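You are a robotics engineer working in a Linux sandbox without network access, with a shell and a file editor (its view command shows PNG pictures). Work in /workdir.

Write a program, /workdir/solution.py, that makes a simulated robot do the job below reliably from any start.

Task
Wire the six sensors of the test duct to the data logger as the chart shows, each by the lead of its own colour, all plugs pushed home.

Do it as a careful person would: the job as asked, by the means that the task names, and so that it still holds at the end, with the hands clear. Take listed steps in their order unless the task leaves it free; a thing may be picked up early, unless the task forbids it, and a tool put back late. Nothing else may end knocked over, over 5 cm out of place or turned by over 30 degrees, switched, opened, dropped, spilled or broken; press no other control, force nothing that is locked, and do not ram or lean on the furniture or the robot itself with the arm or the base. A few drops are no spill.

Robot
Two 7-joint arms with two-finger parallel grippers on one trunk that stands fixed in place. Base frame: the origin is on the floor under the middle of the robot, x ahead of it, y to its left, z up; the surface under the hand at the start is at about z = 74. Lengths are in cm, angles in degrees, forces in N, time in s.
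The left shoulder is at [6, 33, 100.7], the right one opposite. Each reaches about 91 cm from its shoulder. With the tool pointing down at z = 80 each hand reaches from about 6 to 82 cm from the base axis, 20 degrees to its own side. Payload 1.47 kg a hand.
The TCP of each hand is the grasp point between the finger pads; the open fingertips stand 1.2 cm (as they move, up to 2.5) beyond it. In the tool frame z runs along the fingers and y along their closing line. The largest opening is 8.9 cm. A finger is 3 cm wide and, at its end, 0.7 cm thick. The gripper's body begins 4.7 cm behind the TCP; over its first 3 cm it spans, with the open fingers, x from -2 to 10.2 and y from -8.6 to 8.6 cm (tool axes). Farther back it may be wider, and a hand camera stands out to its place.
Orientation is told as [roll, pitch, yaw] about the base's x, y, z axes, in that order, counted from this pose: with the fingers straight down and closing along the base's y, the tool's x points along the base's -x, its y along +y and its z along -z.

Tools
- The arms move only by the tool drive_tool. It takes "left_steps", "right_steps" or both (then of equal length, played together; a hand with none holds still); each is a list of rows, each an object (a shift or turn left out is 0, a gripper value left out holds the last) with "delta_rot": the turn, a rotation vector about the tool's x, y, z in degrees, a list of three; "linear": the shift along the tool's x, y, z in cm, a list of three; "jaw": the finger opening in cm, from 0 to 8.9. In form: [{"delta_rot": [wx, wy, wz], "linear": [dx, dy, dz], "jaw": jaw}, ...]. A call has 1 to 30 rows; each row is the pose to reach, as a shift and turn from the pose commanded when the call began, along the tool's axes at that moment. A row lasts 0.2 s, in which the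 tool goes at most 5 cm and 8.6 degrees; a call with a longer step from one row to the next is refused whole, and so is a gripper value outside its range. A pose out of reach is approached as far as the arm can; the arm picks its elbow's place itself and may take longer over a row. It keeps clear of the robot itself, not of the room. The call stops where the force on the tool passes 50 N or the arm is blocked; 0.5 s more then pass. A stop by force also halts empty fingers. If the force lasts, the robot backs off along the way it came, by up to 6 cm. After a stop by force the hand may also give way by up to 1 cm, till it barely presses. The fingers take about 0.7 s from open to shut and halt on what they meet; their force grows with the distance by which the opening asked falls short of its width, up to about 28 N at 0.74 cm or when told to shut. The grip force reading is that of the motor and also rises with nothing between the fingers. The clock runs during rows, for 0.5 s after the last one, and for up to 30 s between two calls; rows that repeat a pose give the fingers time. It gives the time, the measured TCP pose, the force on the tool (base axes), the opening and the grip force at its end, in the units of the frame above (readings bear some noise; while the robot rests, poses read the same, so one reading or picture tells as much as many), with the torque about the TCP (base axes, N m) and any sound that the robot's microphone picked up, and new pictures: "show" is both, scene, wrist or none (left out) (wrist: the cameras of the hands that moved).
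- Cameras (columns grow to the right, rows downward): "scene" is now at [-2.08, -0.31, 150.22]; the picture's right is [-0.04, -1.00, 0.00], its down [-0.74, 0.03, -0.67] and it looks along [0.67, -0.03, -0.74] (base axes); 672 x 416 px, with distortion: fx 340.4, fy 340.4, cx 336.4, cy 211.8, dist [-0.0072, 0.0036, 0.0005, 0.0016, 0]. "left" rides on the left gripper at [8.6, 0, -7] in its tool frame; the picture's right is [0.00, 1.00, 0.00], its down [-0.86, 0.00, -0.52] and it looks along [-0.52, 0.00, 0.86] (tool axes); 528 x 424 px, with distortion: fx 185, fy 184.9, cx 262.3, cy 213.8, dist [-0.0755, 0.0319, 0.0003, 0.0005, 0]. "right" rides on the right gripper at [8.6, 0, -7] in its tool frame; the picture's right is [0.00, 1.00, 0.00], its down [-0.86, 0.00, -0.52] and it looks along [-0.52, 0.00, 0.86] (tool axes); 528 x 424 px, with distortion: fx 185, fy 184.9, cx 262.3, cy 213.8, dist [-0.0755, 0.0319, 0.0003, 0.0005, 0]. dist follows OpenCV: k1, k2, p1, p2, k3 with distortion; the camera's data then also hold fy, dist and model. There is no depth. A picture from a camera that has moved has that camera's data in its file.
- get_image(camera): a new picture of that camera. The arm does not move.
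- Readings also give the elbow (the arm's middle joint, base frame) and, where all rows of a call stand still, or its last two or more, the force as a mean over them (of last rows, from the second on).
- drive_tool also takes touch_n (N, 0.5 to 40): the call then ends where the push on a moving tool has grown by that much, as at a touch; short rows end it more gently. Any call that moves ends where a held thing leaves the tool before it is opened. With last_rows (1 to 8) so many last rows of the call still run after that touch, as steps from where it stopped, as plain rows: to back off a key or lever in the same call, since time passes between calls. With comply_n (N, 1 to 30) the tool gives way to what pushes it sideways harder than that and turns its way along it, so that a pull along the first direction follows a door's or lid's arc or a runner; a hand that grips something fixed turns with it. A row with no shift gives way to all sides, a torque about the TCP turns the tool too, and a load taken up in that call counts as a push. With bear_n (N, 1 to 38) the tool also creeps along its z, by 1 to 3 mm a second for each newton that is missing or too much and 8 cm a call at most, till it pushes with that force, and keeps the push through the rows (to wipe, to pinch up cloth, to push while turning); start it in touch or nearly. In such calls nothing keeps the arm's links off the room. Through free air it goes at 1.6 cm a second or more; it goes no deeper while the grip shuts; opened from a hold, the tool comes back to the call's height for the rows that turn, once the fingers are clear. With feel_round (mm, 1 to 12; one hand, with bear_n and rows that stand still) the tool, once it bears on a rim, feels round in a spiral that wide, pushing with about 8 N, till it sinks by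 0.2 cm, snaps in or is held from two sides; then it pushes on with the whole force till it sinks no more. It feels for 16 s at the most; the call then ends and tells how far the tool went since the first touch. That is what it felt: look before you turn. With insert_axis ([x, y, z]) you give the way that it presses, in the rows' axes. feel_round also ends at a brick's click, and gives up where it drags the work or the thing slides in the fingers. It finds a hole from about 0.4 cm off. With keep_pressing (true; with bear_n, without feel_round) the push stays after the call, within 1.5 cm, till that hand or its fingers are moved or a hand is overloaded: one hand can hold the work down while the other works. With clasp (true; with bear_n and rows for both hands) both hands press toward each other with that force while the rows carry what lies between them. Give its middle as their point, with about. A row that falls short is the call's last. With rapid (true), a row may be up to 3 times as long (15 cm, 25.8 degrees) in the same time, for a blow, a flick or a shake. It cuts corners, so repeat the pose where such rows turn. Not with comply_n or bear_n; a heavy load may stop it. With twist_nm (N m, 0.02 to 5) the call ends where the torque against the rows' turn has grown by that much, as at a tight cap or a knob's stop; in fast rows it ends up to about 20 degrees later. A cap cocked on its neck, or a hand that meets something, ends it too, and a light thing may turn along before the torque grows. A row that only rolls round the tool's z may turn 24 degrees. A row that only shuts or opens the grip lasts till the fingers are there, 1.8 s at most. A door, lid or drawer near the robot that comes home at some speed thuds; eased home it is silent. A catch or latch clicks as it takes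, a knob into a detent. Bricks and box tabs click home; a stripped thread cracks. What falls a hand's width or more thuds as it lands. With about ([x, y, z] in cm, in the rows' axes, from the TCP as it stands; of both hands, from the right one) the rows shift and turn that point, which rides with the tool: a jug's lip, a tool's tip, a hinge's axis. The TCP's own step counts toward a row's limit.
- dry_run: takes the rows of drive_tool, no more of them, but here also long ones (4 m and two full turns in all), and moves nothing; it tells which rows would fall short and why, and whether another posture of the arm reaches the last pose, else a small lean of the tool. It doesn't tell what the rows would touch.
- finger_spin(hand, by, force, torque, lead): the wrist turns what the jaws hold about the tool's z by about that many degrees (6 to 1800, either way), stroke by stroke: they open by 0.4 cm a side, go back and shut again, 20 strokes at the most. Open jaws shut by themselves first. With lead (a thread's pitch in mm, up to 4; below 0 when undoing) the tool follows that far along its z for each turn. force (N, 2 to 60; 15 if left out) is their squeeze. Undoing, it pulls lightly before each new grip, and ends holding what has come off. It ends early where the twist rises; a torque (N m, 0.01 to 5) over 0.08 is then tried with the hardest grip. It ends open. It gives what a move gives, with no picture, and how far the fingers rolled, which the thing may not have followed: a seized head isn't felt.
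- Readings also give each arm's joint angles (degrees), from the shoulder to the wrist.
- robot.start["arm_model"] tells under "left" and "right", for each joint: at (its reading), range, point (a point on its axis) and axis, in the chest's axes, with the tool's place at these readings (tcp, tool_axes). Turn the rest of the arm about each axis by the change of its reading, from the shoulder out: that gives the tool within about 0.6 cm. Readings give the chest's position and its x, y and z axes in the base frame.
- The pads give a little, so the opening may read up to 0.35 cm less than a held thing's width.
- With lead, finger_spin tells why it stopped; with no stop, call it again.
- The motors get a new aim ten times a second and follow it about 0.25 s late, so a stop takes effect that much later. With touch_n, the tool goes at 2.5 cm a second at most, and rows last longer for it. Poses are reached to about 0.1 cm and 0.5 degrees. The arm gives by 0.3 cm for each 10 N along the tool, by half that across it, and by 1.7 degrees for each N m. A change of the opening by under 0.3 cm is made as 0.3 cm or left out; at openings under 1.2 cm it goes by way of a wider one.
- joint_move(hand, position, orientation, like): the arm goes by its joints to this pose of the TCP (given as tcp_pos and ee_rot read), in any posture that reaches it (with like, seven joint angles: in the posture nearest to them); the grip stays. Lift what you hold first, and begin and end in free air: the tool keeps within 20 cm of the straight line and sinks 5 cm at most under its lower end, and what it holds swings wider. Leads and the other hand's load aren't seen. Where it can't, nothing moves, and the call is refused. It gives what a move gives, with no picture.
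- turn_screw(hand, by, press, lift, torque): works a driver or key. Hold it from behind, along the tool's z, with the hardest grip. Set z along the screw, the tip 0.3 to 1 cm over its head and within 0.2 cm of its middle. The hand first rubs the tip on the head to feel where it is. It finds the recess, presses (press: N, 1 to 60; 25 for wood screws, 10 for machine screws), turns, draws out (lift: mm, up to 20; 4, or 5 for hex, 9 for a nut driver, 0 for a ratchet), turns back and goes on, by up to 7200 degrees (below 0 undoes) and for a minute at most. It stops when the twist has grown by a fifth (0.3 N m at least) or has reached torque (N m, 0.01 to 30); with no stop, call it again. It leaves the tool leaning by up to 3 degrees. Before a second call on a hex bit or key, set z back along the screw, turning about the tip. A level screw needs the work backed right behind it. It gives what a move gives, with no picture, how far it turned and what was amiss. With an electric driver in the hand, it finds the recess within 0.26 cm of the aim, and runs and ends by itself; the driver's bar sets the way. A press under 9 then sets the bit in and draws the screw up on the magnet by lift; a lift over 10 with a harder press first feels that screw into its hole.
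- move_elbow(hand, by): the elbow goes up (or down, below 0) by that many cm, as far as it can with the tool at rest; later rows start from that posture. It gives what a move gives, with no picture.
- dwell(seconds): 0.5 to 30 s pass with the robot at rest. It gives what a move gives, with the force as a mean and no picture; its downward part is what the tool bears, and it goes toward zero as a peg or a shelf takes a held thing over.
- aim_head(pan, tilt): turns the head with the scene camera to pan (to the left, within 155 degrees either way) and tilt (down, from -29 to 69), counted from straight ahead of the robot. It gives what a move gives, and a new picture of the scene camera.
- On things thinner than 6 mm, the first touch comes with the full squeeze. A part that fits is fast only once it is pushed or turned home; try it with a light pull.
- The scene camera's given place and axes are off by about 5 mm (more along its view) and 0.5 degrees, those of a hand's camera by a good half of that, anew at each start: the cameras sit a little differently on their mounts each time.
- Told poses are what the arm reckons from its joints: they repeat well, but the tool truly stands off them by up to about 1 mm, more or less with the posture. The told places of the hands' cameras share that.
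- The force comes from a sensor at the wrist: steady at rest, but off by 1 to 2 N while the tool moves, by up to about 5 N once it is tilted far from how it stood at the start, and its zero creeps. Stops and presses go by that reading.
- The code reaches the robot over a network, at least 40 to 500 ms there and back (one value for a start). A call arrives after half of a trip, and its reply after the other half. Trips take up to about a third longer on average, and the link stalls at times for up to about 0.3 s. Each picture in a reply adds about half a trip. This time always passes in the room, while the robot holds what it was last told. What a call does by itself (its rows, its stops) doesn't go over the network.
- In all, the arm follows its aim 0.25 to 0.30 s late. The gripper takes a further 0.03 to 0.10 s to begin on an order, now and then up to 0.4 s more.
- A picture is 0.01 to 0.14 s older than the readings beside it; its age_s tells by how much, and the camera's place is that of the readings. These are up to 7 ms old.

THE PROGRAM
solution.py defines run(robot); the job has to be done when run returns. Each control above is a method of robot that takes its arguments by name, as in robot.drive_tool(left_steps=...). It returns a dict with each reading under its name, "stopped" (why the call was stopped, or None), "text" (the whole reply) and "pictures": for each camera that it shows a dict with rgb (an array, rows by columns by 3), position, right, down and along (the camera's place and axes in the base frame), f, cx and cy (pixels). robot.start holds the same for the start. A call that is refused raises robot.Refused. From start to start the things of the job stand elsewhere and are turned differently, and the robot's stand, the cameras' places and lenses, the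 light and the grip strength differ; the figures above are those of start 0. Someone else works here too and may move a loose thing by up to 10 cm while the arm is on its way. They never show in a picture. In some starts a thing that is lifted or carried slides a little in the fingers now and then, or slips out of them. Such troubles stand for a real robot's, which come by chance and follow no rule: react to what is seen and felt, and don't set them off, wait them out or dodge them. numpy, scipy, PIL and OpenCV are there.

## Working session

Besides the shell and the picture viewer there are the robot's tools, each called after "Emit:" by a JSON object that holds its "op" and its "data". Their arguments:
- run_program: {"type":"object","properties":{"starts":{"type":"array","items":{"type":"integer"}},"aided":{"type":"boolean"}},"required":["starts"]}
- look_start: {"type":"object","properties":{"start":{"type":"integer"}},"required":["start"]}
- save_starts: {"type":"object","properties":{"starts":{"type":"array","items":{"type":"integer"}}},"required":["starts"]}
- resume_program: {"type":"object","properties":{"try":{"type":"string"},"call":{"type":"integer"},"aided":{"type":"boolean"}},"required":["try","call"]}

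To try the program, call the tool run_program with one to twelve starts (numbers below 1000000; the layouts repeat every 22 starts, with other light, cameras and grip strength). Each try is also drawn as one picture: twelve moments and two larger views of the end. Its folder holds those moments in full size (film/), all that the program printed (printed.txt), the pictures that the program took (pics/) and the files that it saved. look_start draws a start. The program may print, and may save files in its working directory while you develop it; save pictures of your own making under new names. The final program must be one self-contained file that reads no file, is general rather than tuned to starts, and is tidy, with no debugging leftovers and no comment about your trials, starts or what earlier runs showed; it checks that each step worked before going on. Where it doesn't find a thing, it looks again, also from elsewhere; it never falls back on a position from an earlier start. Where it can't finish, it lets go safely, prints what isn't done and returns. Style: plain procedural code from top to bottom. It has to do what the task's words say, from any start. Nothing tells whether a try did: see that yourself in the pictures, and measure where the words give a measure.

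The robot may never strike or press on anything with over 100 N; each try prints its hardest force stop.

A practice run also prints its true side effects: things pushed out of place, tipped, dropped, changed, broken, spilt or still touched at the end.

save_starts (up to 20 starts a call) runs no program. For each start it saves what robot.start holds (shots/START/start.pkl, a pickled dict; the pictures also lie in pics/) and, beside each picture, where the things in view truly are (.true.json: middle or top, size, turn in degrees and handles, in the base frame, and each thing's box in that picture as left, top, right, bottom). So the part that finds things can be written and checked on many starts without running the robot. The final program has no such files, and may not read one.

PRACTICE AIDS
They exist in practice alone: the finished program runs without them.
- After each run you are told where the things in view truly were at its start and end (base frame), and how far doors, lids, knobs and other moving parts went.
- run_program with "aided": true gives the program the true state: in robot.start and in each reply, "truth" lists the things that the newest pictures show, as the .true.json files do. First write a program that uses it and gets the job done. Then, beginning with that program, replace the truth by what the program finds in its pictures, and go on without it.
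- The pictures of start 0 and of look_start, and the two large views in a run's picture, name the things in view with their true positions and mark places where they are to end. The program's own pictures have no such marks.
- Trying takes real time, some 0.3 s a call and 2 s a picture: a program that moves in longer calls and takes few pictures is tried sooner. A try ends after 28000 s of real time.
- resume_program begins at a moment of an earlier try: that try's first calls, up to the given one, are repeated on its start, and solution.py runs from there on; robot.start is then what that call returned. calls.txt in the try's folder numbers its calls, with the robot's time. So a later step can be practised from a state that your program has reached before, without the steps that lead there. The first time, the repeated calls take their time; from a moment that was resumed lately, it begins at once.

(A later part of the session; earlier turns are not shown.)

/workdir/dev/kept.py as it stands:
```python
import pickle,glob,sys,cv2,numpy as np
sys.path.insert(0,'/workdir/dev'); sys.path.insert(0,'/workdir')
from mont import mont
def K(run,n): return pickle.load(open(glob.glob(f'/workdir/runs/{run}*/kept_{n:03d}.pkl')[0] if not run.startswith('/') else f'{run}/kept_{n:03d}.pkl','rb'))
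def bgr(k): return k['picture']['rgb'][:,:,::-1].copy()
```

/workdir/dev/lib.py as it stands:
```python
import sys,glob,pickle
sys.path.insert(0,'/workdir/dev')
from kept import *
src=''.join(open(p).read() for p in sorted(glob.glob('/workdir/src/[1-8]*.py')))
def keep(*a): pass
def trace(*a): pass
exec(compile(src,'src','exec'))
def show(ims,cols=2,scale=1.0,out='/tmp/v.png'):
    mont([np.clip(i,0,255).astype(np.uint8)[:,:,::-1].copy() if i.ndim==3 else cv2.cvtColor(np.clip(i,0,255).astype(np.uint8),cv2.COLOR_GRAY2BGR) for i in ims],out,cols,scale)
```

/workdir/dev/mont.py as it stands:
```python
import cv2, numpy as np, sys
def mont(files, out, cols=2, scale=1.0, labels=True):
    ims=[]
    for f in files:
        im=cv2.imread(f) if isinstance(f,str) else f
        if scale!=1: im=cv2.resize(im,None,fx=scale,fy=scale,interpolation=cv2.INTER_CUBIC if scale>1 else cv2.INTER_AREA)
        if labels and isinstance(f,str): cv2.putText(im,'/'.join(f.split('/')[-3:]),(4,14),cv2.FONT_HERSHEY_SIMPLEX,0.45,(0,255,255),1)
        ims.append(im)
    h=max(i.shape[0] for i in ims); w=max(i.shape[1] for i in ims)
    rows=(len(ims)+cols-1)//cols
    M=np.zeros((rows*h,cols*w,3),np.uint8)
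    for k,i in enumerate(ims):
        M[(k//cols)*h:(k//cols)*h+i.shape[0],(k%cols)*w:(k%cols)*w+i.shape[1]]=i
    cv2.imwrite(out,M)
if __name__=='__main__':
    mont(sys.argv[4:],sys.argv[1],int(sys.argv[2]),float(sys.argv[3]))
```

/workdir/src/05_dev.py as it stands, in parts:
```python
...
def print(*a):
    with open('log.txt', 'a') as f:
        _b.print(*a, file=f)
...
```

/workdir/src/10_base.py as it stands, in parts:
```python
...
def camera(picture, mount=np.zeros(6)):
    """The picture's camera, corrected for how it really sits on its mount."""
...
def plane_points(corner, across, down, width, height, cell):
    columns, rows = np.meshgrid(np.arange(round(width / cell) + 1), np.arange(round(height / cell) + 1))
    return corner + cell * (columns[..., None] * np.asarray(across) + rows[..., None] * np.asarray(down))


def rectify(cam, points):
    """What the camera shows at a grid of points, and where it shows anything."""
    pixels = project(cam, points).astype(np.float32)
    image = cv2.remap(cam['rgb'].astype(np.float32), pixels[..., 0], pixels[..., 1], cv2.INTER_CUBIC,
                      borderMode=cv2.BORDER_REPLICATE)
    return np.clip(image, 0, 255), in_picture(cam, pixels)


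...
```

Emit:
{"op": "run_program", "data": {"starts": [2,5,14,20,21,10], "aided": true}}

```text
start 2: the program ran to its end; ended at 1246 s after 809 calls; force stops 0; side effects: none; picture: runs/011_start2/film.png
truly, at the start (base frame, cm): red lead middle [48.3, 2.9, 74.3]; red plug middle [46.5, 38.7, 74.7], turned -177.0 degrees; red plug middle [50.2, -32.8, 74.7], turned 3.0 degrees; yellow lead middle [61.0, 3.6, 74.4]; yellow plug middle [54.3, 38.9, 74.7], turned 10.0 degrees; yellow plug middle [68.2, -31.7, 74.7], turned -178.0 degrees; green lead middle [41.0, -7.1, 74.3]; green plug middle [42.1, 30.3, 74.7], turned 178.0 degrees; green plug middle [39.9, -44.5, 74.7], turned -2.0 degrees; blue lead middle [67.4, -6.6, 74.4]; blue plug middle [68.5, 28.8, 74.7], turned -2.0 degrees; blue plug middle [64.6, -41.7, 74.7], turned -175.0 degrees; white lead middle [50.4, -7.2, 74.3]; white plug middle [54.8, 28.3, 74.7], turned 157.0 degrees; white plug middle [52.2, -43.7, 74.7], turned 4.0 degrees; orange lead middle [60.9, -7.9, 74.3]
truly, at the end (base frame, cm): red lead middle [51.9, 5.1, 75.9]; red plug middle [69.3, 20.9, 79.0], turned -88.0 degrees; red plug middle [69.4, -9.0, 79.0], turned -92.0 degrees; yellow lead middle [59.4, 5.2, 75.6]; yellow plug middle [69.2, 29.3, 78.9], turned -69.0 degrees; yellow plug middle [69.5, -15.1, 79.0], turned 93.0 degrees; green lead middle [51.1, -5.7, 76.3]; green plug middle [69.5, 8.3, 79.0], turned -91.0 degrees; green plug middle [69.5, -21.0, 79.0], turned -90.0 degrees; blue lead middle [60.2, -4.5, 75.1]; blue plug middle [62.5, 29.7, 74.7], turned 4.0 degrees; blue plug middle [69.5, -27.0, 79.0], turned -92.0 degrees; white lead middle [52.2, -15.0, 75.7]; white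 plug middle [69.5, -0.1, 79.0], turned 88.0 degrees; white plug middle [69.3, -33.0, 79.0], turned -91.0 degrees; orange lead middle [60.1, -10.8, 75.9]
DONE 10 tries 20 gaps [-0.0, -0.0, 0.35, -0.05, -0.2, -0.1, None, -0.05, -0.15, 0.05, -0.2, None]

start 5: the program ran to its end; ended at 461 s after 268 calls; force stops 0; side effects: none; picture: runs/011_start5/film.png
truly, at the start (base frame, cm): red lead middle [60.8, -14.9, 74.3]; red plug middle [67.3, 20.2, 74.7], turned 173.0 degrees; red plug middle [54.3, -49.9, 74.7], turned 174.0 degrees; yellow lead middle [52.2, 4.4, 74.3]; yellow plug middle [52.5, 41.0, 74.7], turned 180.0 degrees; yellow plug middle [52.0, -32.1, 74.7], turned 0.0 degrees; green lead middle [43.3, -12.0, 74.3]; green plug middle [40.1, 25.2, 74.7], turned -175.0 degrees; green plug middle [46.5, -49.3, 74.7], turned 4.0 degrees; blue lead middle [64.2, -12.5, 74.4]; blue plug middle [64.8, 22.8, 74.7], turned 168.0 degrees; blue plug middle [64.2, -48.0, 74.7], turned -1.0 degrees; white lead middle [46.0, -6.3, 74.3]; white plug middle [47.2, 30.3, 74.7], turned -2.0 degrees; white plug middle [44.8, -42.8, 74.8], turned -133.0 degrees; orange lead middle [59.7, -2.6, 74.4]
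truly, at the end (base frame, cm): red lead middle [55.0, 0.8, 75.8]; red plug middle [69.5, 20.9, 79.0], turned -89.0 degrees; red plug middle [69.5, -9.0, 79.0], turned -90.0 degrees; yellow lead middle [53.8, 6.8, 75.9]; yellow plug middle [69.5, 29.3, 79.0], turned -89.0 degrees; yellow plug middle [69.5, -15.0, 79.0], turned -91.0 degrees; green lead middle [51.5, -9.3, 76.0]; green plug middle [69.3, 8.3, 79.0], turned 91.0 degrees; green plug middle [69.4, -21.0, 79.0], turned 93.0 degrees; blue lead middle [54.9, -5.6, 76.0]; blue plug middle [69.5, 16.7, 79.0], turned -89.0 degrees; blue plug middle [69.5, -27.0, 79.0], turned 92.0 degrees; white lead middle [52.0, -15.2, 76.0]; white plug middle [69.4, -0.1, 79.0], turned -81.0 degrees; white plug middle [69.5, -33.0, 79.0], turned -90.0 degrees; orange lead middle [55.0, -13.1, 76.0]
DONE 12 tries 12 gaps [-0.05, -0.0, -0.05, 0.05, 0.1, 0.1, -0.1, -0.0, 0.15, 0.05, 0.05, -0.0]

start 14: the program ran to its end; ended at 736 s after 518 calls; force stops 0; side effects: none; picture: runs/011_start14/film.png
truly, at the start (base frame, cm): red lead middle [52.7, -10.8, 74.4]; red plug middle [55.6, 24.6, 74.7], turned -173.0 degrees; red plug middle [48.5, -46.1, 74.7], turned 0.0 degrees; yellow lead middle [66.2, -23.1, 74.4]; yellow plug middle [62.3, 12.8, 74.7], turned 178.0 degrees; yellow plug middle [69.3, -59.2, 74.7], turned 5.0 degrees; green lead middle [43.1, -8.1, 74.3]; green plug middle [42.2, 29.3, 74.7], turned -178.0 degrees; green plug middle [44.0, -45.5, 74.7], turned 1.0 degrees; blue lead middle [51.4, -15.9, 74.3]; blue plug middle [49.8, 18.4, 74.7], turned -19.0 degrees; blue plug middle [53.4, -51.1, 74.7], turned -177.0 degrees; white lead middle [49.0, -22.5, 74.3];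 white plug middle [53.1, 12.0, 74.7], turned -25.0 degrees; white plug middle [49.8, -58.4, 74.7], turned 174.0 degrees; orange lead middle [62.9, -20.2, 74.3]
truly, at the end (base frame, cm): red lead middle [54.2, -14.7, 76.1]; red plug middle [69.5, 5.9, 79.0], turned 88.0 degrees; red plug middle [69.4, -24.0, 79.0], turned 94.0 degrees; yellow lead middle [55.3, -9.8, 75.8]; yellow plug middle [69.4, 14.3, 78.9], turned -98.0 degrees; yellow plug middle [69.4, -30.0, 79.0], turned 92.0 degrees; green lead middle [51.1, -22.0, 75.8]; green plug middle [69.3, -6.7, 79.0], turned -89.0 degrees; green plug middle [69.4, -36.0, 79.0], turned -97.0 degrees; blue lead middle [54.1, -21.2, 75.8]; blue plug middle [69.3, 1.7, 78.9], turned -84.0 degrees; blue plug middle [69.4, -42.0, 79.0], turned -95.0 degrees; white lead middle [53.4, -28.6, 75.8]; white plug middle [69.4, -15.1, 79.0], turned -90.0 degrees; white plug middle [69.4, -48.0, 79.0], turned -91.0 degrees; orange lead middle [55.9, -28.6, 75.6]
DONE 12 tries 14 gaps [-0.1, 0.1, -0.0, 0.1, 0.1, -0.0, 0.1, 0.1, 0.05, 0.05, -0.05, -0.05]

start 20: the program ran to its end; ended at 601 s after 342 calls; force stops 0; side effects: none; picture: runs/011_start20/film.png
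truly, at the start (base frame, cm): red lead middle [57.5, -20.6, 74.3]; red plug middle [55.6, 15.1, 74.7], turned -177.0 degrees; red plug middle [59.5, -56.3, 74.7], turned 3.0 degrees; yellow lead middle [66.7, -2.1, 74.4]; yellow plug middle [63.0, 34.1, 74.7], turned 5.0 degrees; yellow plug middle [68.8, -38.5, 74.7], turned -176.0 degrees; green lead middle [45.5, -0.2, 74.4]; green plug middle [48.9, 37.0, 74.7], turned -179.0 degrees; green plug middle [43.1, -37.5, 74.7], turned -4.0 degrees; blue lead middle [52.2, -11.7, 74.3]; blue plug middle [51.3, 24.1, 74.7], turned 0.0 degrees; blue plug middle [52.9, -47.4, 74.7], turned -1.0 degrees; white lead middle [47.4, 0.8, 74.3]; white plug middle [43.3, 36.0, 74.7], turned -12.0 degrees; white plug middle [51.2, -35.1, 74.7], turned -176.0 degrees; orange lead middle [65.2, -10.1, 74.3]
truly, at the end (base frame, cm): red lead middle [58.8, -5.7, 76.3]; red plug middle [69.5, 15.9, 79.0], turned 91.0 degrees; red plug middle [69.4, -14.0, 79.0], turned -83.0 degrees; yellow lead middle [56.4, 2.6, 75.8]; yellow plug middle [69.5, 24.3, 79.0], turned -88.0 degrees; yellow plug middle [69.4, -20.0, 79.0], turned -90.0 degrees; green lead middle [51.2, -13.3, 75.8]; green plug middle [69.5, 3.3, 79.0], turned 89.0 degrees; green plug middle [69.4, -26.0, 79.0], turned 90.0 degrees; blue lead middle [54.3, -10.8, 75.7]; blue plug middle [69.5, 11.7, 79.0], turned -90.0 degrees; blue plug middle [69.4, -32.0, 79.0], turned 138.0 degrees; white lead middle [53.1, -17.6, 76.0]; white plug middle [69.5, -5.1, 79.0], turned -90.0 degrees; white plug middle [69.3, -38.0, 79.0], turned -90.0 degrees; orange lead middle [63.6, -16.6, 76.1]
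DONE 12 tries 13 gaps [-0.05, -0.1, 0.05, -0.05, -0.05, -0.0, -0.05, -0.1, -0.05, -0.05, -0.1, -0.0]

start 21: the program ran to its end; ended at 531 s after 284 calls; force stops 0; side effects: none; picture: runs/011_start21/film.png
truly, at the start (base frame, cm): red lead middle [49.8, -0.9, 74.4]; red plug middle [50.6, 34.6, 74.7], turned -2.0 degrees; red plug middle [50.0, -36.4, 74.7], turned -173.0 degrees; yellow lead middle [66.5, -5.6, 74.5]; yellow plug middle [58.8, 29.8, 74.7], turned 23.0 degrees; yellow plug middle [69.1, -42.1, 74.7], turned -176.0 degrees; green lead middle [51.1, 9.3, 74.4]; green plug middle [56.6, 46.2, 74.7], turned 176.0 degrees; green plug middle [47.7, -27.2, 74.7], turned 9.0 degrees; blue lead middle [54.1, 0.0, 74.4]; blue plug middle [53.8, 35.7, 74.7], turned -170.0 degrees; blue plug middle [54.7, -35.8, 74.7], turned 3.0 degrees; white lead middle [49.3, -9.7, 74.4]; white plug middle [45.0, 26.5, 74.7], turned -174.0 degrees; white plug middle [54.9, -45.8, 74.7], turned 6.0 degrees; orange lead middle [63.3, 0.1, 74.3]
truly, at the end (base frame, cm): red lead middle [52.5, 8.3, 75.9]; red plug middle [69.5, 25.9, 79.0], turned -89.0 degrees; red plug middle [69.4, -4.0, 79.0], turned -90.0 degrees; yellow lead middle [57.4, 9.4, 75.9]; yellow plug middle [69.4, 34.3, 79.0], turned 90.0 degrees; yellow plug middle [69.4, -10.0, 79.0], turned -90.0 degrees; green lead middle [52.7, 3.4, 75.8]; green plug middle [69.4, 13.3, 79.0], turned 85.0 degrees; green plug middle [69.4, -16.0, 79.0], turned 89.0 degrees; blue lead middle [54.6, -1.5, 75.7]; blue plug middle [69.3, 21.7, 79.0], turned -88.0 degrees; blue plug middle [69.4, -22.0, 79.0], turned 93.0 degrees; white lead middle [54.1, -7.0, 75.7]; white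 plug middle [69.5, 4.9, 79.0], turned -92.0 degrees; white plug middle [69.4, -28.0, 79.0], turned 92.0 degrees; orange lead middle [62.4, -6.2, 75.8]
DONE 12 tries 12 gaps [-0.1, -0.0, -0.05, -0.0, 0.05, -0.1, 0.1, 0.05, -0.05, 0.1, -0.1, -0.0]

start 10: the program ran to its end; ended at 424 s after 261 calls; force stops 0; side effects: none; picture: runs/011_start10/film.png
truly, at the start (base frame, cm): red lead middle [57.3, -4.2, 74.4]; red plug middle [50.4, 30.2, 74.7], turned 6.0 degrees; red plug middle [63.0, -38.1, 74.7], turned 171.0 degrees; yellow lead middle [66.8, -17.0, 74.3]; yellow plug middle [65.2, 19.5, 74.7], turned -177.0 degrees; yellow plug middle [68.5, -53.5, 74.7], turned 3.0 degrees; green lead middle [44.9, 2.3, 74.3]; green plug middle [46.9, 39.6, 74.7], turned -2.0 degrees; green plug middle [43.0, -35.0, 74.7], turned -3.0 degrees; blue lead middle [59.3, -7.4, 74.4]; blue plug middle [63.5, 27.8, 74.7], turned 172.0 degrees; blue plug middle [53.8, -42.3, 74.7], turned -4.0 degrees; white lead middle [48.9, -16.4, 74.4]; white plug middle [41.0, 19.0, 74.7], turned 24.0 degrees; white plug middle [52.7, -52.8, 74.7], turned -173.0 degrees; orange lead middle [57.2, -10.2, 74.3]
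truly, at the end (base frame, cm): red lead middle [56.0, -2.6, 76.3]; red plug middle [69.5, 15.9, 79.0], turned -90.0 degrees; red plug middle [69.3, -14.0, 79.0], turned -87.0 degrees; yellow lead middle [57.9, -2.2, 75.9]; yellow plug middle [69.5, 24.3, 79.0], turned 93.0 degrees; yellow plug middle [69.4, -20.0, 79.0], turned 97.0 degrees; green lead middle [51.2, -10.7, 76.0]; green plug middle [69.5, 3.3, 79.0], turned 88.0 degrees; green plug middle [69.4, -26.0, 79.0], turned 90.0 degrees; blue lead middle [55.0, -8.6, 75.7]; blue plug middle [69.4, 11.7, 79.0], turned 87.0 degrees; blue plug middle [69.5, -32.0, 79.0], turned -90.0 degrees; white lead middle [52.0, -22.5, 75.8]; white plug middle [69.5, -5.1, 79.0], turned -90.0 degrees; white plug middle [69.4, -38.0, 79.0], turned -91.0 degrees; orange lead middle [54.1, -19.1, 75.6]
DONE 12 tries 12 gaps [-0.05, -0.05, -0.0, -0.05, -0.1, -0.1, 0.1, -0.1, -0.05, -0.05, 0.1, 0.05]
```

```bash
cd /workdir && cat > dev/log.py <<'EOF'
# condensed log; only attempts that weren't plain are shown in full
import sys,re
t=open('/workdir/runs/%s/log.txt'%sys.argv[1]).read(); W=int(sys.argv[2]) if len(sys.argv)>2 else 600
blocks=re.split(r'(?m)^(?=NEXT)',t)
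for b in blocks[1:]:
    L=[l for l in b.split('\n') if l and not l.startswith('    ')]
    odd=[l for l in b.split('\n') if l.startswith('    ') and 'stopped' in l and 'force on the tool changed' not in l and 'the force on the t' not in l[-40:]]
    s=' '.join(L)
    if s.count('locate')==2 and s.count('probe')==1 and 'seated' in s and not odd:
        print(' '.join(L[0].split()[1:4]),end='; '); continue
    s=re.sub(r'\[pic (\d+) \w+\]',r'#\1',s); s=re.sub(r' +',' ',s)
    s=re.sub(r'push \[[^]]*\] \[ ?([-\d.]+)[^]]*\] (\w)\w+',r'P\1\2',s); s=re.sub(r'locate \w+ ','L',s); s=re.sub(r'check \w+ \d+ [-\d.]+ [-\d.]+ ?','',s)
    s=re.sub(r'grasp \[ ?\S+ +\S+ +\S+ +(\S+) +(\S+) +(\S+) *\]',r'G(\2 \3)',s); s=re.sub(r'(width \S+) \[[^]]*\]',r'\1',s)
    s=re.sub(r'probe \[([^]]*)\] (\S+) \[ ?(\S+)[^]]*\]',r'pr(\1)\2/\3',s); s=s.replace('crowded False','').replace('crowded True','C').replace('beside','b').replace('touched','t')
    s=re.sub(r'(\d+\.\d)\d(?=[,\]])',r'\1',s); s=re.sub(r'posture \w+ \[[^]]*\] None','posture',s); s=re.sub(r'(face \S+) \[[^]]*\]',r'\1',s)
    print('\n'+re.sub(' +',' ',s)[:W], *[o[o.index('stopped'):][:90] for o in odd[:2]])
print()
EOF
python3 dev/log.py 011_start2 520
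```

```text
NEXT 35 yellow 9 [ 69.4 -30.4 -83.5] 1.23 12 #11 L[([68.1, -30.9, -90.0], 1.74)] rake 4.5 -0.9 -26.3 [-7.3 -0.3 -0. ] #12 L[([61.6, -31.5, -93.5], 1.8)] #13 L[([61.6, -31.6, -91.5], 1.87)] G(0. -5.) b 0.135 t 0.41 C width 1.41 #14 face 0.19 True pr(0. 0.)0.3/-8.3 P-12.2F P-13.T seated right 9 [ 1.01 -0.01 -0.0] #15
81 orange 6; 113 blue 11; 143 orange 13; 170 white 7; 199 white 12; 228 red 8; 260 yellow 0; 
NEXT 288 blue 3 [69.7 28.9 77. ] 1.17 4 #44 L[([67.9, 27.9, 85.0], 1.72)] rake 4.5 -1.8 23.6 [-6.7 0.3 -0. ] #45 L[([61.5, 28.4, 95.0], 1.65)] #46 L[([61.4, 28.5, 93.5], 1.78)] G(-5. -5.) b 0.024 t 1.6 nudge [0.27 1. ] 0 1.53 nudge [0.27 1. ] -1.6 1.37 nudge [0.27 1. ] 1.6 1.53 #47 L[([61.8, 28.7, 95.0], 1.5)] #48 L[([61.8, 28.8, 95.0], 1.72)] G(-10. -5.) b 0.158 t 1.38 C nudge [0.44 1.0] -1.6 0.81 #49 L[([62.0, 28.8, 95.0], 1.52)] #50 L[([61.9, 28.8, 95.0], 1.74)] G(-10. -5.) b 0.122 t 1.4 C nudge [0.41 1.0] -1.6 

NEXT 377 blue 3 [63.7 29.9 95. ] 1.02 4 #54 L[([62.0, 28.7, 96.5], 1.5)] #55 L[([62.0, 28.9, 95.0], 1.74)] G(-10. -5.) b 0.107 t 1.43 C nudge [0.39 1.0] -1.6 0.73 #56 L[([62.0, 28.7, 96.5], 1.59)] #57 L[([61.9, 28.9, 96.5], 1.74)] G(-10. -5.) b 0.112 t 1.37 C nudge [0.39 1.0] -1.6 0.81 #58 L[([62.1, 28.7, 96.5], 1.59)] #59 L[([62.0, 28.9, 96.5], 1.71)] G(-10. -5.) b 0.105 t 1.37 C nudge [0.4 1.0] -1.6 0.76 #60 L[([62.3, 28.8, 95.0], 1.58)] #61 L[([62.2, 28.9, 95.0], 1.7)] G(-10. -5.) b 0.102 t 1.49 C nudge [0.39 1.
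454 red 2; 
NEXT 482 blue 3 [64. 29.8 90. ] 1.08 3 #69 L[([62.2, 28.8, 95.0], 1.56)] #70 L[([62.2, 28.9, 95.0], 1.73)] G(-10. -5.) b 0.134 t 1.44 C nudge [0.42 1.1] -1.6 0.79 #71 L[([62.3, 28.7, 95.0], 1.55)] #72 L[([62.2, 28.9, 93.5], 1.74)] G(-14. -5.) b 0.094 t 1.23 C nudge [0.37 1.0] -1.6 0.71 #73 L[([62.3, 28.9, 95.0], 1.58)] #74 L[([62.3, 28.9, 95.0], 1.74)] G(-14. -5.) b 0.139 t 1.27 C nudge [0.43 1.1] -1.6 0.72 #75 L[([62.4, 28.8, 93.5], 1.57)] #76 L[([62.4, 29.0, 93.5], 1.74)] G(-14. -5.) b 0.108 t 1.23 C nudge [0.39 
557 green 5; 590 green 10; 
NEXT 621 blue 3 [64.3 29.9 87. ] 1.01 1 #88 L[([62.4, 28.9, 95.0], 1.54)] #89 L[([62.4, 29.0, 93.5], 1.7)] G(-14. -5.) b 0.103 t 1.29 C nudge [0.38 1.0] -1.6 0.71 #90 L[([62.6, 28.9, 93.5], 1.6)] #91 L[([62.5, 29.1, 92.0], 1.72)] G(-14. -5.) b 0.112 t 1.3 C nudge [0.4 1.0] -1.6 0.72 #92 L[([62.6, 28.9, 93.5], 1.6)] #93 L[([62.5, 29.1, 93.5], 1.72)] G(-14. -5.) b 0.122 t 1.23 C nudge [0.41 1.0] -1.6 0.68 #94 L[([62.7, 28.9, 93.5], 1.62)] #95 L[([62.6, 29.0, 92.0], 1.7)] G(-14. -5.) b 0.102 t 1.43 C nudge [0.39 1.0] 

NEXT 700 blue 3 [64.6 29.5 21. ] 1.05 1 #99 L[([62.7, 28.7, 91.5], 1.44)] #100 L[([62.6, 29.1, 91.5], 1.73)] G(-14. -5.) b 0.064 t 1.38 C nudge [0.32 1. ] 0 1.27 nudge [0.32 1. ] -1.6 0.67 #101 L[([62.8, 29.0, 91.5], 1.63)] #102 L[([62.7, 29.1, 91.5], 1.73)] G(-14. -5.) b 0.109 t 1.33 C nudge [0.4 1.0] -1.6 0.69 #103 L[([62.7, 29.0, 91.5], 1.6)] #104 L[([62.6, 29.1, 91.5], 1.72)] G(-14. -5.) b 0.122 t 1.27 C nudge [0.42 1.0] -1.6 0.73 #105 L[([62.7, 29.0, 91.5], 1.59)] #106 L[([62.6, 29.1, 91.5], 1.73)] G(-14. -5.)

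NEXT 783 blue 3 [64.4 30. 86.5] 1.07 1 #110 L[([62.7, 28.9, 91.5], 1.58)] #111 L[([62.6, 29.0, 91.5], 1.72)] G(-14. -5.) b 0.132 t 1.25 C nudge [0.44 1.1 ] -1.6 0.71 #112 L[([62.5, 29.0, 93.5], 1.65)] #113 L[([62.5, 29.0, 91.5], 1.7)] G(-14. -5.) b 0.106 t 1.2 C nudge [0.4 1.0] -1.6 0.69 #114 L[([62.5, 28.8, 93.5], 1.6)] #115 L[([62.5, 29.1, 91.5], 1.72)] G(-14. -5.) b 0.099 t 1.06 C nudge [0.39 1.0] -1.6 0.62 #116 L[([62.6, 28.9, 93.5], 1.63)] #117 L[([62.6, 29.1, 91.5], 1.69)] G(-14. -5.) b 0.091 t 1.23 C nudge [

NEXT 869 blue 3 [64.3 30. 88. ] 1.11 1 #121 L[([62.6, 28.9, 93.5], 1.62)] #122 L[([62.6, 29.0, 92.0], 1.7)] G(-14. -5.) b 0.084 t 1.23 C nudge [0.36 1.0] -1.6 0.66 #123 L[([62.6, 28.9, 93.5], 1.62)] #124 L[([62.5, 29.0, 93.5], 1.69)] G(-14. -5.) b 0.117 t 1.1 C nudge [0.41 1.1 ] -1.6 0.75 #125 L[([62.5, 28.9, 93.5], 1.64)] #126 L[([62.5, 29.1, 93.5], 1.68)] G(-14. -5.) b 0.099 t 1.09 C nudge [0.38 1.0] -1.6 0.63 #127 L[([62.6, 28.9, 93.5], 1.65)] #128 L[([62.5, 29.1, 92.0], 1.69)] G(-14. -5.) b 0.088 t 1.14 C nudge

NEXT 948 blue 3 [64.5 29.6 16.5] 1.05 1 #132 L[([62.6, 28.7, 93.5], 1.5)] #133 L[([62.6, 29.1, 93.5], 1.7)] G(-14. -5.) b 0.031 t 1.15 C nudge [0.25 1. ] 0 1.15 nudge [0.25 1. ] -1.6 0.72 #134 L[([62.6, 28.8, 95.0], 1.62)] #135 L[([62.5, 29.0, 93.5], 1.7)] G(-14. -5.) b 0.095 t 1.11 C nudge [0.38 1.0] -1.6 0.62 #136 L[([62.4, 28.9, 95.0], 1.67)] #137 L[([62.4, 29.0, 95.0], 1.71)] G(-14. -5.) b 0.079 t 1.04 C nudge [0.34 1.0] -1.6 0.63 #138 L[([62.5, 28.9, 95.0], 1.66)] #139 L[([62.5, 29.0, 93.5], 1.7)] G(-14. -5.) 

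NEXT 1035 blue 3 [64.7 29.7 14.5] 1.04 1 #143 L[([62.8, 28.7, 93.5], 1.53)] #144 L[([62.6, 29.0, 93.5], 1.7)] G(-14. -5.) b 0.016 t 1.06 nudge [0.22 1. ] 0 1.13 nudge [0.22 1. ] -1.6 0.79 #145 L[([62.6, 28.9, 93.5], 1.63)] #146 L[([62.5, 29.1, 92.0], 1.69)] G(-14. -5.) b 0.066 t 1.05 C nudge [0.33 1.0] 0 0.98 #147 L[([62.6, 28.9, 93.5], 1.63)] #148 L[([62.6, 29.1, 93.5], 1.71)] G(-14. -5.) b 0.071 t 1.11 C nudge [0.34 1.0] 0 1.08 nudge [0.34 1.0] -1.6 0.68 #149 L[([62.6, 28.9, 93.5], 1.65)] #150 L[([62.6, 29.1, 92.
```

```bash
cd /workdir && cat > dev/v.py <<'EOF'
# usage: v.py RUN x y size n1 n2 ...  rectified views of kept pictures around a place (robot's view: ahead is up)
import sys; sys.path.insert(0,'/workdir/dev')
from lib import *
run=sys.argv[1]; x,y,size=map(float,sys.argv[2:5]); ims=[]
for n in sys.argv[5:]:
    k=K(run,int(n)); w=k['world']; cam=camera(k['picture'],w['mount'].get(k['name'],np.zeros(6)))
    im,seen=rectify(cam,plane_points(np.array([x+size/2,y+size/2,74.74]),[0,-1,0],[-1,0,0],size,size,size/400))
    im=(im*seen[...,None]).astype(np.uint8).copy(); cv2.putText(im,n,(5,20),0,0.6,(255,0,255),2); ims.append(im)
show(ims,3)
EOF
python3 dev/v.py 011_start2 63 27 24 44 45 46 48 89 144
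```

```text
(no output)
```

View /tmp/v.png

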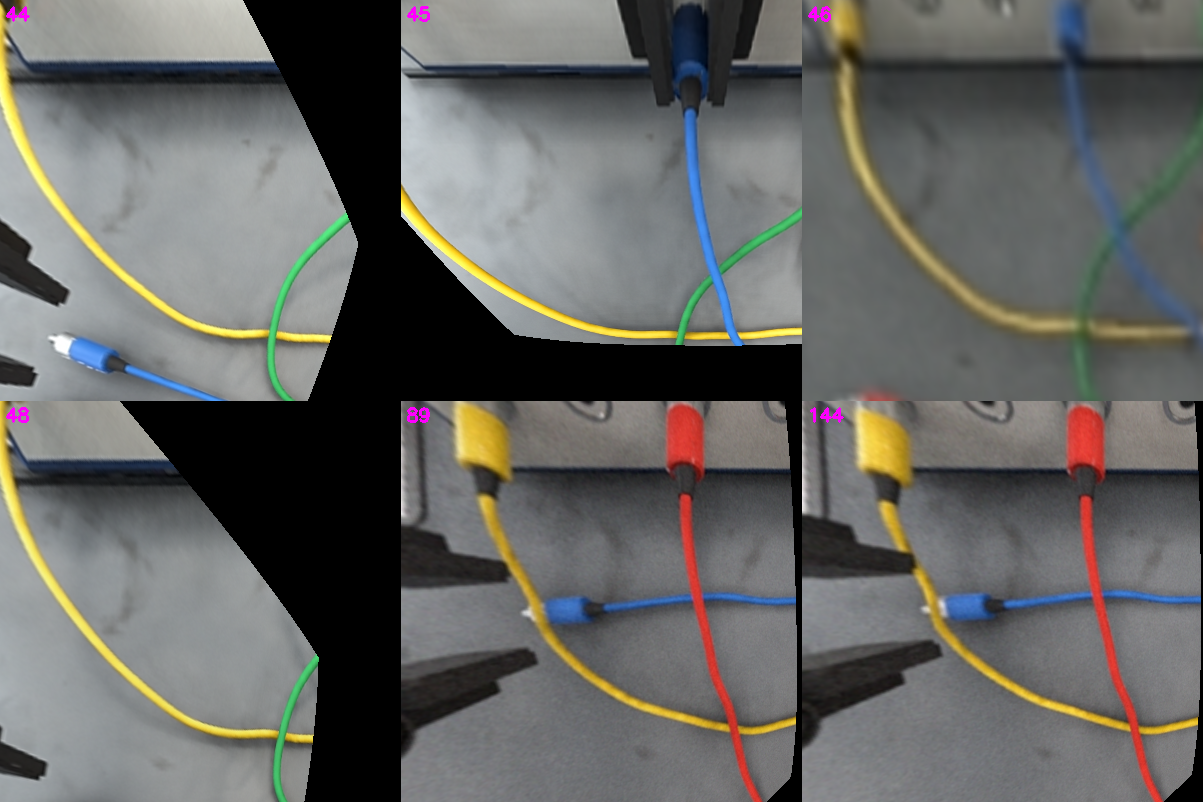

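```bash
cd /workdir && sed -i "s#runs/{run}\*/kept#runs/{run}/kept#" dev/kept.py && for s in 5 14 20 21 10; do echo "== $s"; python3 dev/log.py 011_start$s 620; done
```

```text
== 5
36 orange 6; 70 blue 11; 103 orange 13; 
NEXT 134 red 2 [68.3 18.3 75.5] 1.21 9 #23 L[([67.5, 19.4, 80.5], 1.78)] rake 4.5 -2.3 14.9 [-6.2 0.5 -0. ] #24 L[([61.9, 19.9, 85.0], 1.8)] #25 L[([62.0, 20.1, 83.5], 1.83)] G(0. -5.) b 0.251 t 0.37 C width 1.48 #26 face 0.29 True pr(0.01 0. )0.24/-12.7 P-20.3F P-16.2T seated left 2 [ 1.09 0.08 -0.0] #27
184 blue 3; 216 red 8; 250 yellow 0; 283 yellow 9; 315 white 7; 349 green 10; 381 white 12; 410 green 5; 
== 14

NEXT 35 yellow 9 [ 68.9 -58.1 -80. ] 0.92 12 #11 L[([69.1, -58.5, -85.0], 1.74)] rake 4.5 -0.3 -38.7 [-7.3 -0.6 -0. ] #12 L[([62.9, -58.8, -83.5], 1.72)] #13 L[([62.8, -59.0, -82.0], 1.88)] G(0. -5.) b 0.0 t -0.07 width 1.4 #14 face 0.18 True pr(0. 0.)0.31/-12.2 P-17.8F P-21.7T seated right 9 [0.99 0.02 0.2] #15
78 orange 13; 
NEXT 108 orange 6 [66.7 12.3 78.5] 1.01 10 #20 L[([66.6, 11.7, 85.0], 1.86)] rake 4.5 -2.8 22.3 [-5.7 0.5 -0. ] #21 L[([61.2, 12.2, 93.5], 1.73)] #22 L[([61.1, 12.4, 91.5], 1.82)] G(0. -5.) b 0.36 t 1.43 C nudge [0.88 0. ] 2.8 1.45 nudge [0.88 0. ] 1.6 1.47 nudge [0.88 0. ] 0 1.45 #23 L[([61.1, 12.1, 92.0], 1.72)] #24 L[([61.1, 12.4, 90.5], 1.82)] G(0. -5.) b 0.345 t 1.45 C nudge [0.86 0. ] 2.8 1.47 nudge [0.86 0. ] 1.6 1.46 nudge [0.86 0. ] 0 1.44 #25 L[([61.1, 12.2, 93.0], 1.73)] #26 L[([61.1, 12.3, 91.5], 1.83)] G(0. -5.) b 0.346 t 1.44 C nudge [0.86 1. ] 2.8 1.5 nudge [0.86 1. ] 1.6 1.44 nudge [0.86 1. ] 0 1.
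208 red 2; 239 blue 11; 266 white 7; 
NEXT 297 orange 6 [61.2 12.7 83.5] 1.15 7 #42 L[([61.1, 12.2, 93.0], 1.81)] #43 L[([61.1, 12.4, 93.0], 1.83)] G(0. -5.) b 0.332 t 1.45 C nudge [0.76 1. ] 2.8 1.45 nudge [0.76 1. ] 1.6 1.47 nudge [0.76 1. ] 0 1.41 #44 L[([61.2, 12.1, 91.5], 1.78)] #45 L[([61.2, 12.3, 91.5], 1.81)] G(0. -5.) b 0.31 t 1.42 C nudge [0.73 1. ] 2.8 1.23 nudge [0.73 1. ] 1.6 1.46 nudge [0.73 1. ] 0 1.44 #46 L[([61.2, 12.2, 91.5], 1.78)] #47 L[([61.2, 12.4, 90.5], 1.78)] G(0. -5.) b 0.266 t 1.45 C nudge [0.69 1. ] 2.8 1.05 nudge [0.69 1. ] 1.6 1.44 nudge [0.69 1. ] 0 1.43 #48 L[([61.2, 12.1, 93.0], 1.81)] #49 L[([61.2, 12.3, 92.0], 1.81)
404 blue 3; 434 white 12; 464 red 8; 
NEXT 492 yellow 0 [ 58. 11.8 114.5] 1.07 4 #65 L[([57.8, 11.3, 117.5], 1.82)] #66 L[([57.7, 11.4, 116.0], 1.79)] G(0. -5.) b 0.265 t 1.49 C nudge [0. 0.6] 2.8 1.25 nudge [0. 0.6] 1.6 1.31 nudge [0. 0.6] 0 1.37 #67 L[([57.8, 11.2, 117.5], 1.83)] #68 L[([57.8, 11.5, 116.0], 1.77)] G(0. -5.) b 0.106 t 1.41 C nudge [0. 0.5] 1.6 0.65 #69 L[([56.1, 10.4, 121.0], 1.91)] #70 L[([56.0, 10.6, 121.0], 1.85)] G(0. -5.) b 0.0 t 0.08 width 1.4 #71 face 0.18 True pr(0.05 0. )0.35/-9.4 P-16.8F P-16.1T seated left 0 [ 1.08 0.03 -0.0] posture #72
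559 green 10; 588 green 5; 
NEXT 618 orange 6 [60.4 12.7 91.5] 0.95 1 #81 L[([60.3, 12.1, 96.5], 1.7)] #82 L[([60.2, 12.2, 95.0], 1.87)] G(0. -5.) b 0.01 t 1.63 nudge [0.25 1. ] 0 1.16 nudge [0.25 1. ] -1.6 0.78 #83 L[([59.0, 11.7, 93.5], 1.68)] #84 L[([59.0, 11.9, 92.0], 1.78)] G(0. -5.) b 0.026 t 0.96 nudge [0.3 0. ] 0 1.12 nudge [0.3 0. ] -1.6 0.81 #85 L[([60.5, 11.6, 90.0], 1.9)] #86 L[([60.5, 11.8, 90.0], 1.88)] G(0. -5.) b 0.0 t 0.81 nudge [0.02 1. ] 0 0.71 #87 L[([58.5, 11.6, 88.5], 1.67)] #88 L[([58.5, 11.9, 88.5], 1.8)] G(0. -5.) b 0.007 t 0.72 nudge [0.24 0. ] 0 0.92 #89 L[([60.3, 11.4, 85.0], 1.86)] #90 L[([60.4, 11.5, 83.5], 1.8

== 20

NEXT 37 orange 6 [67.4 27.5 83.5] 1.2 12 #11 L[([66.7, 26.5, 88.5], 1.85)] rake 4.5 -2.6 27.0 [-5.8 0.3 -0. ] #12 L[([61.6, 26.8, 91.5], 1.78)] #13 L[([61.7, 27.1, 90.0], 1.79)] G(0. -5.) b 0.187 t 0.45 C width 1.52 nudge [0.3 1. ] 0 0.75 #14 L[([60.0, 26.6, 95.0], 1.78)] #15 L[([59.9, 26.8, 95.0], 1.83)] G(0. -5.) b 0.187 t 0.45 C width 1.48 #16 face 0.43 True pr(0. 0.)0.21/-12.3 P-20.5F P-15.8T seated left 6 [ 1.17 0. -0.0] #17
109 orange 13; 143 red 8; 177 yellow 0; 
NEXT 211 yellow 9 [ 69. -36.6 -80.5] 1.09 8 #30 L[([68.1, -37.2, -86.5], 1.67)] rake 4.5 -1.1 -27.7 [-7.3 0.1 -0. ] #31 L[([60.9, -37.2, -96.5], 1.72)] #32 L[([60.9, -37.2, -96.5], 1.87)] G(0. -5.) b 0.022 t 0.49 width 1.48 #33 #34 stopped in row 17 (right hand): the arm was blocked (hand on something outside); the comma
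258 yellow 9; 293 blue 11; 
NEXT 325 red 2 [53.3 21.6 86.5] 1.32 6 #43 L[([52.8, 20.8, 88.5], 1.75)] #44 L[([52.8, 21.0, 88.5], 1.81)] G(0. -5.) b 0.285 t 1.24 C nudge [0.43 0.3] 1.6 1.35 nudge [0.43 0.3] 2.8 1.36 nudge [0.43 0.3] 0 1.14 #45 L[([52.8, 20.9, 88.5], 1.77)] #46 L[([52.8, 21.0, 88.5], 1.85)] G(0. -5.) b 0.176 t 1.15 C nudge [0.41 0.3] 1.6 1.12 nudge [0.41 0.3] 2.8 1.12 nudge [0.41 0.3] 0 0.77 #47 L[([54.1, 20.7, 78.5], 1.89)] #48 L[([54.2, 20.9, 78.5], 1.94)] G(0. -5.) b 0.26 t 0.35 C width 1.4 #49 face 0.36 True pr(-0.01 0. )0.21/-12.3 P-20.6F P-16.8T seated left 2 [ 1.12 -0.01 -0.0] posture #50
413 white 12; 445 blue 3; 480 green 5; 514 white 7; 552 green 10; 
== 21
37 yellow 9; 74 orange 6; 113 orange 13; 148 green 5; 184 yellow 0; 221 white 12; 255 blue 11; 
NEXT 289 blue 3 [53. 34. 73.5] 1.28 5 #39 L[([52.4, 33.9, 78.5], 1.86)] #40 L[([52.5, 34.1, 78.5], 1.82)] G(0. -5.) b 0.263 t 1.4 C nudge [0.67 0. ] 2.8 1.34 nudge [0.67 0. ] 1.6 1.21 nudge [0.67 0. ] 0 1.05 #41 L[([52.4, 33.9, 78.5], 1.86)] #42 L[([52.4, 34.0, 78.5], 1.83)] G(0. -5.) b 0.11 t 1.05 C nudge [0.56 0. ] 1.6 0.92 #43 L[([53.7, 33.4, 68.5], 1.91)] #44 L[([53.7, 33.6, 68.5], 1.88)] G(0. -5.) b 0.0 t 0.04 width 1.4 #45 face 0.26 True pr(0. 0.)0.27/-11.1 P-13.1T seated left 3 [ 0.92 -0. 0.0] posture #46
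368 red 2; 402 red 8; 440 green 10; 475 white 7; 
== 10
36 yellow 9; 66 blue 3; 97 red 8; 128 yellow 0; 159 orange 13; 189 orange 6; 221 blue 11; 250 white 12; 278 red 2; 308 green 5; 339 green 10; 370 white 7; 
```

```bash
cd /workdir && cat > /tmp/t2.py <<'EOF'
import re,glob,numpy as np
np.set_printoptions(suppress=True,precision=2)
for f in sorted(glob.glob('/workdir/runs/0[01][19]_*/log.txt')):
    t=open(f).read()
    num=lambda s:np.array([float(x) for x in re.findall(r'-?[\d.]+(?:e-?\d+)?',s)])
    rough=num(re.search(r'rough \[([^]]*)\]',t)[1]); cal=num(re.search(r'calibrated \[([^]]*)\]',t)[1])
    D=[]
    for m in re.finditer(r'NEXT \S+ \w+ \d+ \[([^]]*)\].*?locate \w+ \[(.*?)\]\n',t,re.S):
        if m[2]:
            a=num(m[1]);b=num(m[2])
            if abs(a[:2]-b[:2]).max()<3.5: D.append(np.r_[a[:2]-b[:2],b[:2]-cal[:2]])
    D=np.array(D); A=np.c_[np.ones(len(D)),D[:,2:]]; c=np.linalg.lstsq(A,D[:,:2],rcond=None)[0]
    print(f.split('/')[-2],'rough-cal',(rough-cal)[[0,1,3]],'plug offset at rig',c[0],'yaw',np.degrees(-c[2,0]).round(2),'diff',c[0]-(rough-cal)[:2])
EOF
python3 /tmp/t2.py
```

```text
009_start0 rough-cal [ 0.59 -0.35  0.56] plug offset at rig [ 1.97 -0.75] yaw 0.36 diff [ 1.38 -0.4 ]
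009_start14 rough-cal [-1.16  0.86 -0.76] plug offset at rig [-0.04  0.5 ] yaw -0.28 diff [ 1.12 -0.36]
011_start10 rough-cal [-0.95  0.79  0.15] plug offset at rig [0.5  0.36] yaw 0.12 diff [ 1.45 -0.43]
011_start14 rough-cal [-1.09  0.89 -0.68] plug offset at rig [-0.07  0.45] yaw -0.24 diff [ 1.02 -0.44]
011_start2 rough-cal [ 0.39  0.73 -0.75] plug offset at rig [1.63 0.73] yaw -0.48 diff [ 1.24 -0.  ]
011_start20 rough-cal [ 0.25  1.01 -0.37] plug offset at rig [0.78 0.77] yaw 0.26 diff [ 0.53 -0.24]
011_start21 rough-cal [-0.47  0.04 -0.41] plug offset at rig [ 0.65 -0.17] yaw 0.04 diff [ 1.12 -0.21]
011_start5 rough-cal [-0.51 -0.98 -0.09] plug offset at rig [ 0.72 -1.25] yaw -0.27 diff [ 1.23 -0.27]
```

```bash
cd /workdir && awk '/^NEXT 211/,/^NEXT 258/' runs/011_start20/log.txt | cut -c1-330 | sed -n '18,34p'; python3 dev/v.py 011_start20 63 -30 30 30 31 32 33 34 35; cp /tmp/v.png /tmp/v1.png; python3 dev/v.py 011_start14 61 14 26 20 21 22 81 85 86; python3 -c "
import cv2,numpy as np
a=cv2.imread('/tmp/v1.png');b=cv2.imread('/tmp/v.png');cv2.imwrite('/tmp/v.png',cv2.resize(np.vstack([a,b]),None,fx=0.8,fy=0.8,interpolation=cv2.INTER_AREA))"
```

```text
  grasp [ 60.96 -36.93  76.62 -96.5    0.    -5.  ] beside 0.022
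    233.9 r 60.98 -36.77 78.52 -96 0 -5 err -0.07 0.03 0.08 0.2 F [-0.1, 0.2, -0.1] w 2.41 j [-55, 55, 66, 104, -62, 65, -49] 
    234.9 r 60.98 -36.77 78.52 -96 0 -5 err 0.05 -0.00 -0.04 0.3 F [-0.3, -0.2, 0.0] w 2.41 j [-55, 55, 66, 104, -61, 66, -49] 
    237.1 r 60.96 -36.96 76.33 -96 0 -5 err 0.12 0.10 0.78 0.4 F [-0.4, -0.1, 1.5] w 2.41 j [-54, 56, 64, 103, -62, 64, -49] stopped in row 8 (right hand): the force on the tool changed by as much as was asked; the 
  touched 0.49 crowded False
    238.1 r 60.97 -36.88 77.16 -96 0 -5 err -0.06 -0.06 -0.02 0.5 F [0.1, 0.2, 0.8] w 2.41 j [-55, 56, 64, 104, -63, 64, -48] 
    244.1 r 60.97 -36.88 77.16 -96 0 -5 err 0.06 -0.02 0.01 0.6 F [3.2, -0.5, 0.0] w 1.48 j [-54, 56, 64, 104, -63, 64, -48] 
  width 1.48 [ 3.2 -0.5  0. ]
    248.2 r 66.05 -19.85 81.50 -0 0 -5 err -2.55 -12.13 -1.12 25.4 F [0.0, -9.5, -0.7] w 1.52 j [-46, 59, 69, 97, -67, 75, -115] stopped in row 17 (right hand): the arm was blocked (hand on something outside); the comma stops so far: 1
  [pic 33 right]
    252.3 r 60.98 -36.76 78.62 -96 0 -5 err 0.03 1.00 0.19 1.3 F [-0.2, -0.5, 0.6] w 0.0 j [-53, 52, 63, 105, -58, 62, -51]  heard: thud stops so far: 1
    253.7 r 61.01 -35.76 78.81 -96 0 -4 err -0.01 -0.04 -0.01 0.0 F [-0.4, -0.3, 0.1] w 2.41 j [-53, 52, 63, 105, -58, 62, -51]  stops so far: 1
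    255.1 r 61.07 -34.89 91.00 -96 0 -4 err -0.08 -0.08 -0.05 0.1 F [-0.5, -0.2, -0.4] w 2.41 j [-57, 43, 74, 100, -47, 74, -56]  stops so far: 1
    258.1 r 48.00 -60.00 102.00 -75 0 0 err 0.13 0.13 -0.01 0.2 F [-0.5, -0.2, 0.1] w 2.41 j [-104, 45, 98, 100, -44, 88, -106]  stops so far: 1
  [pic 34 scene]
NEXT 258 yellow 9 [ 66.  -32.3 -42.5] 1.2 8
```

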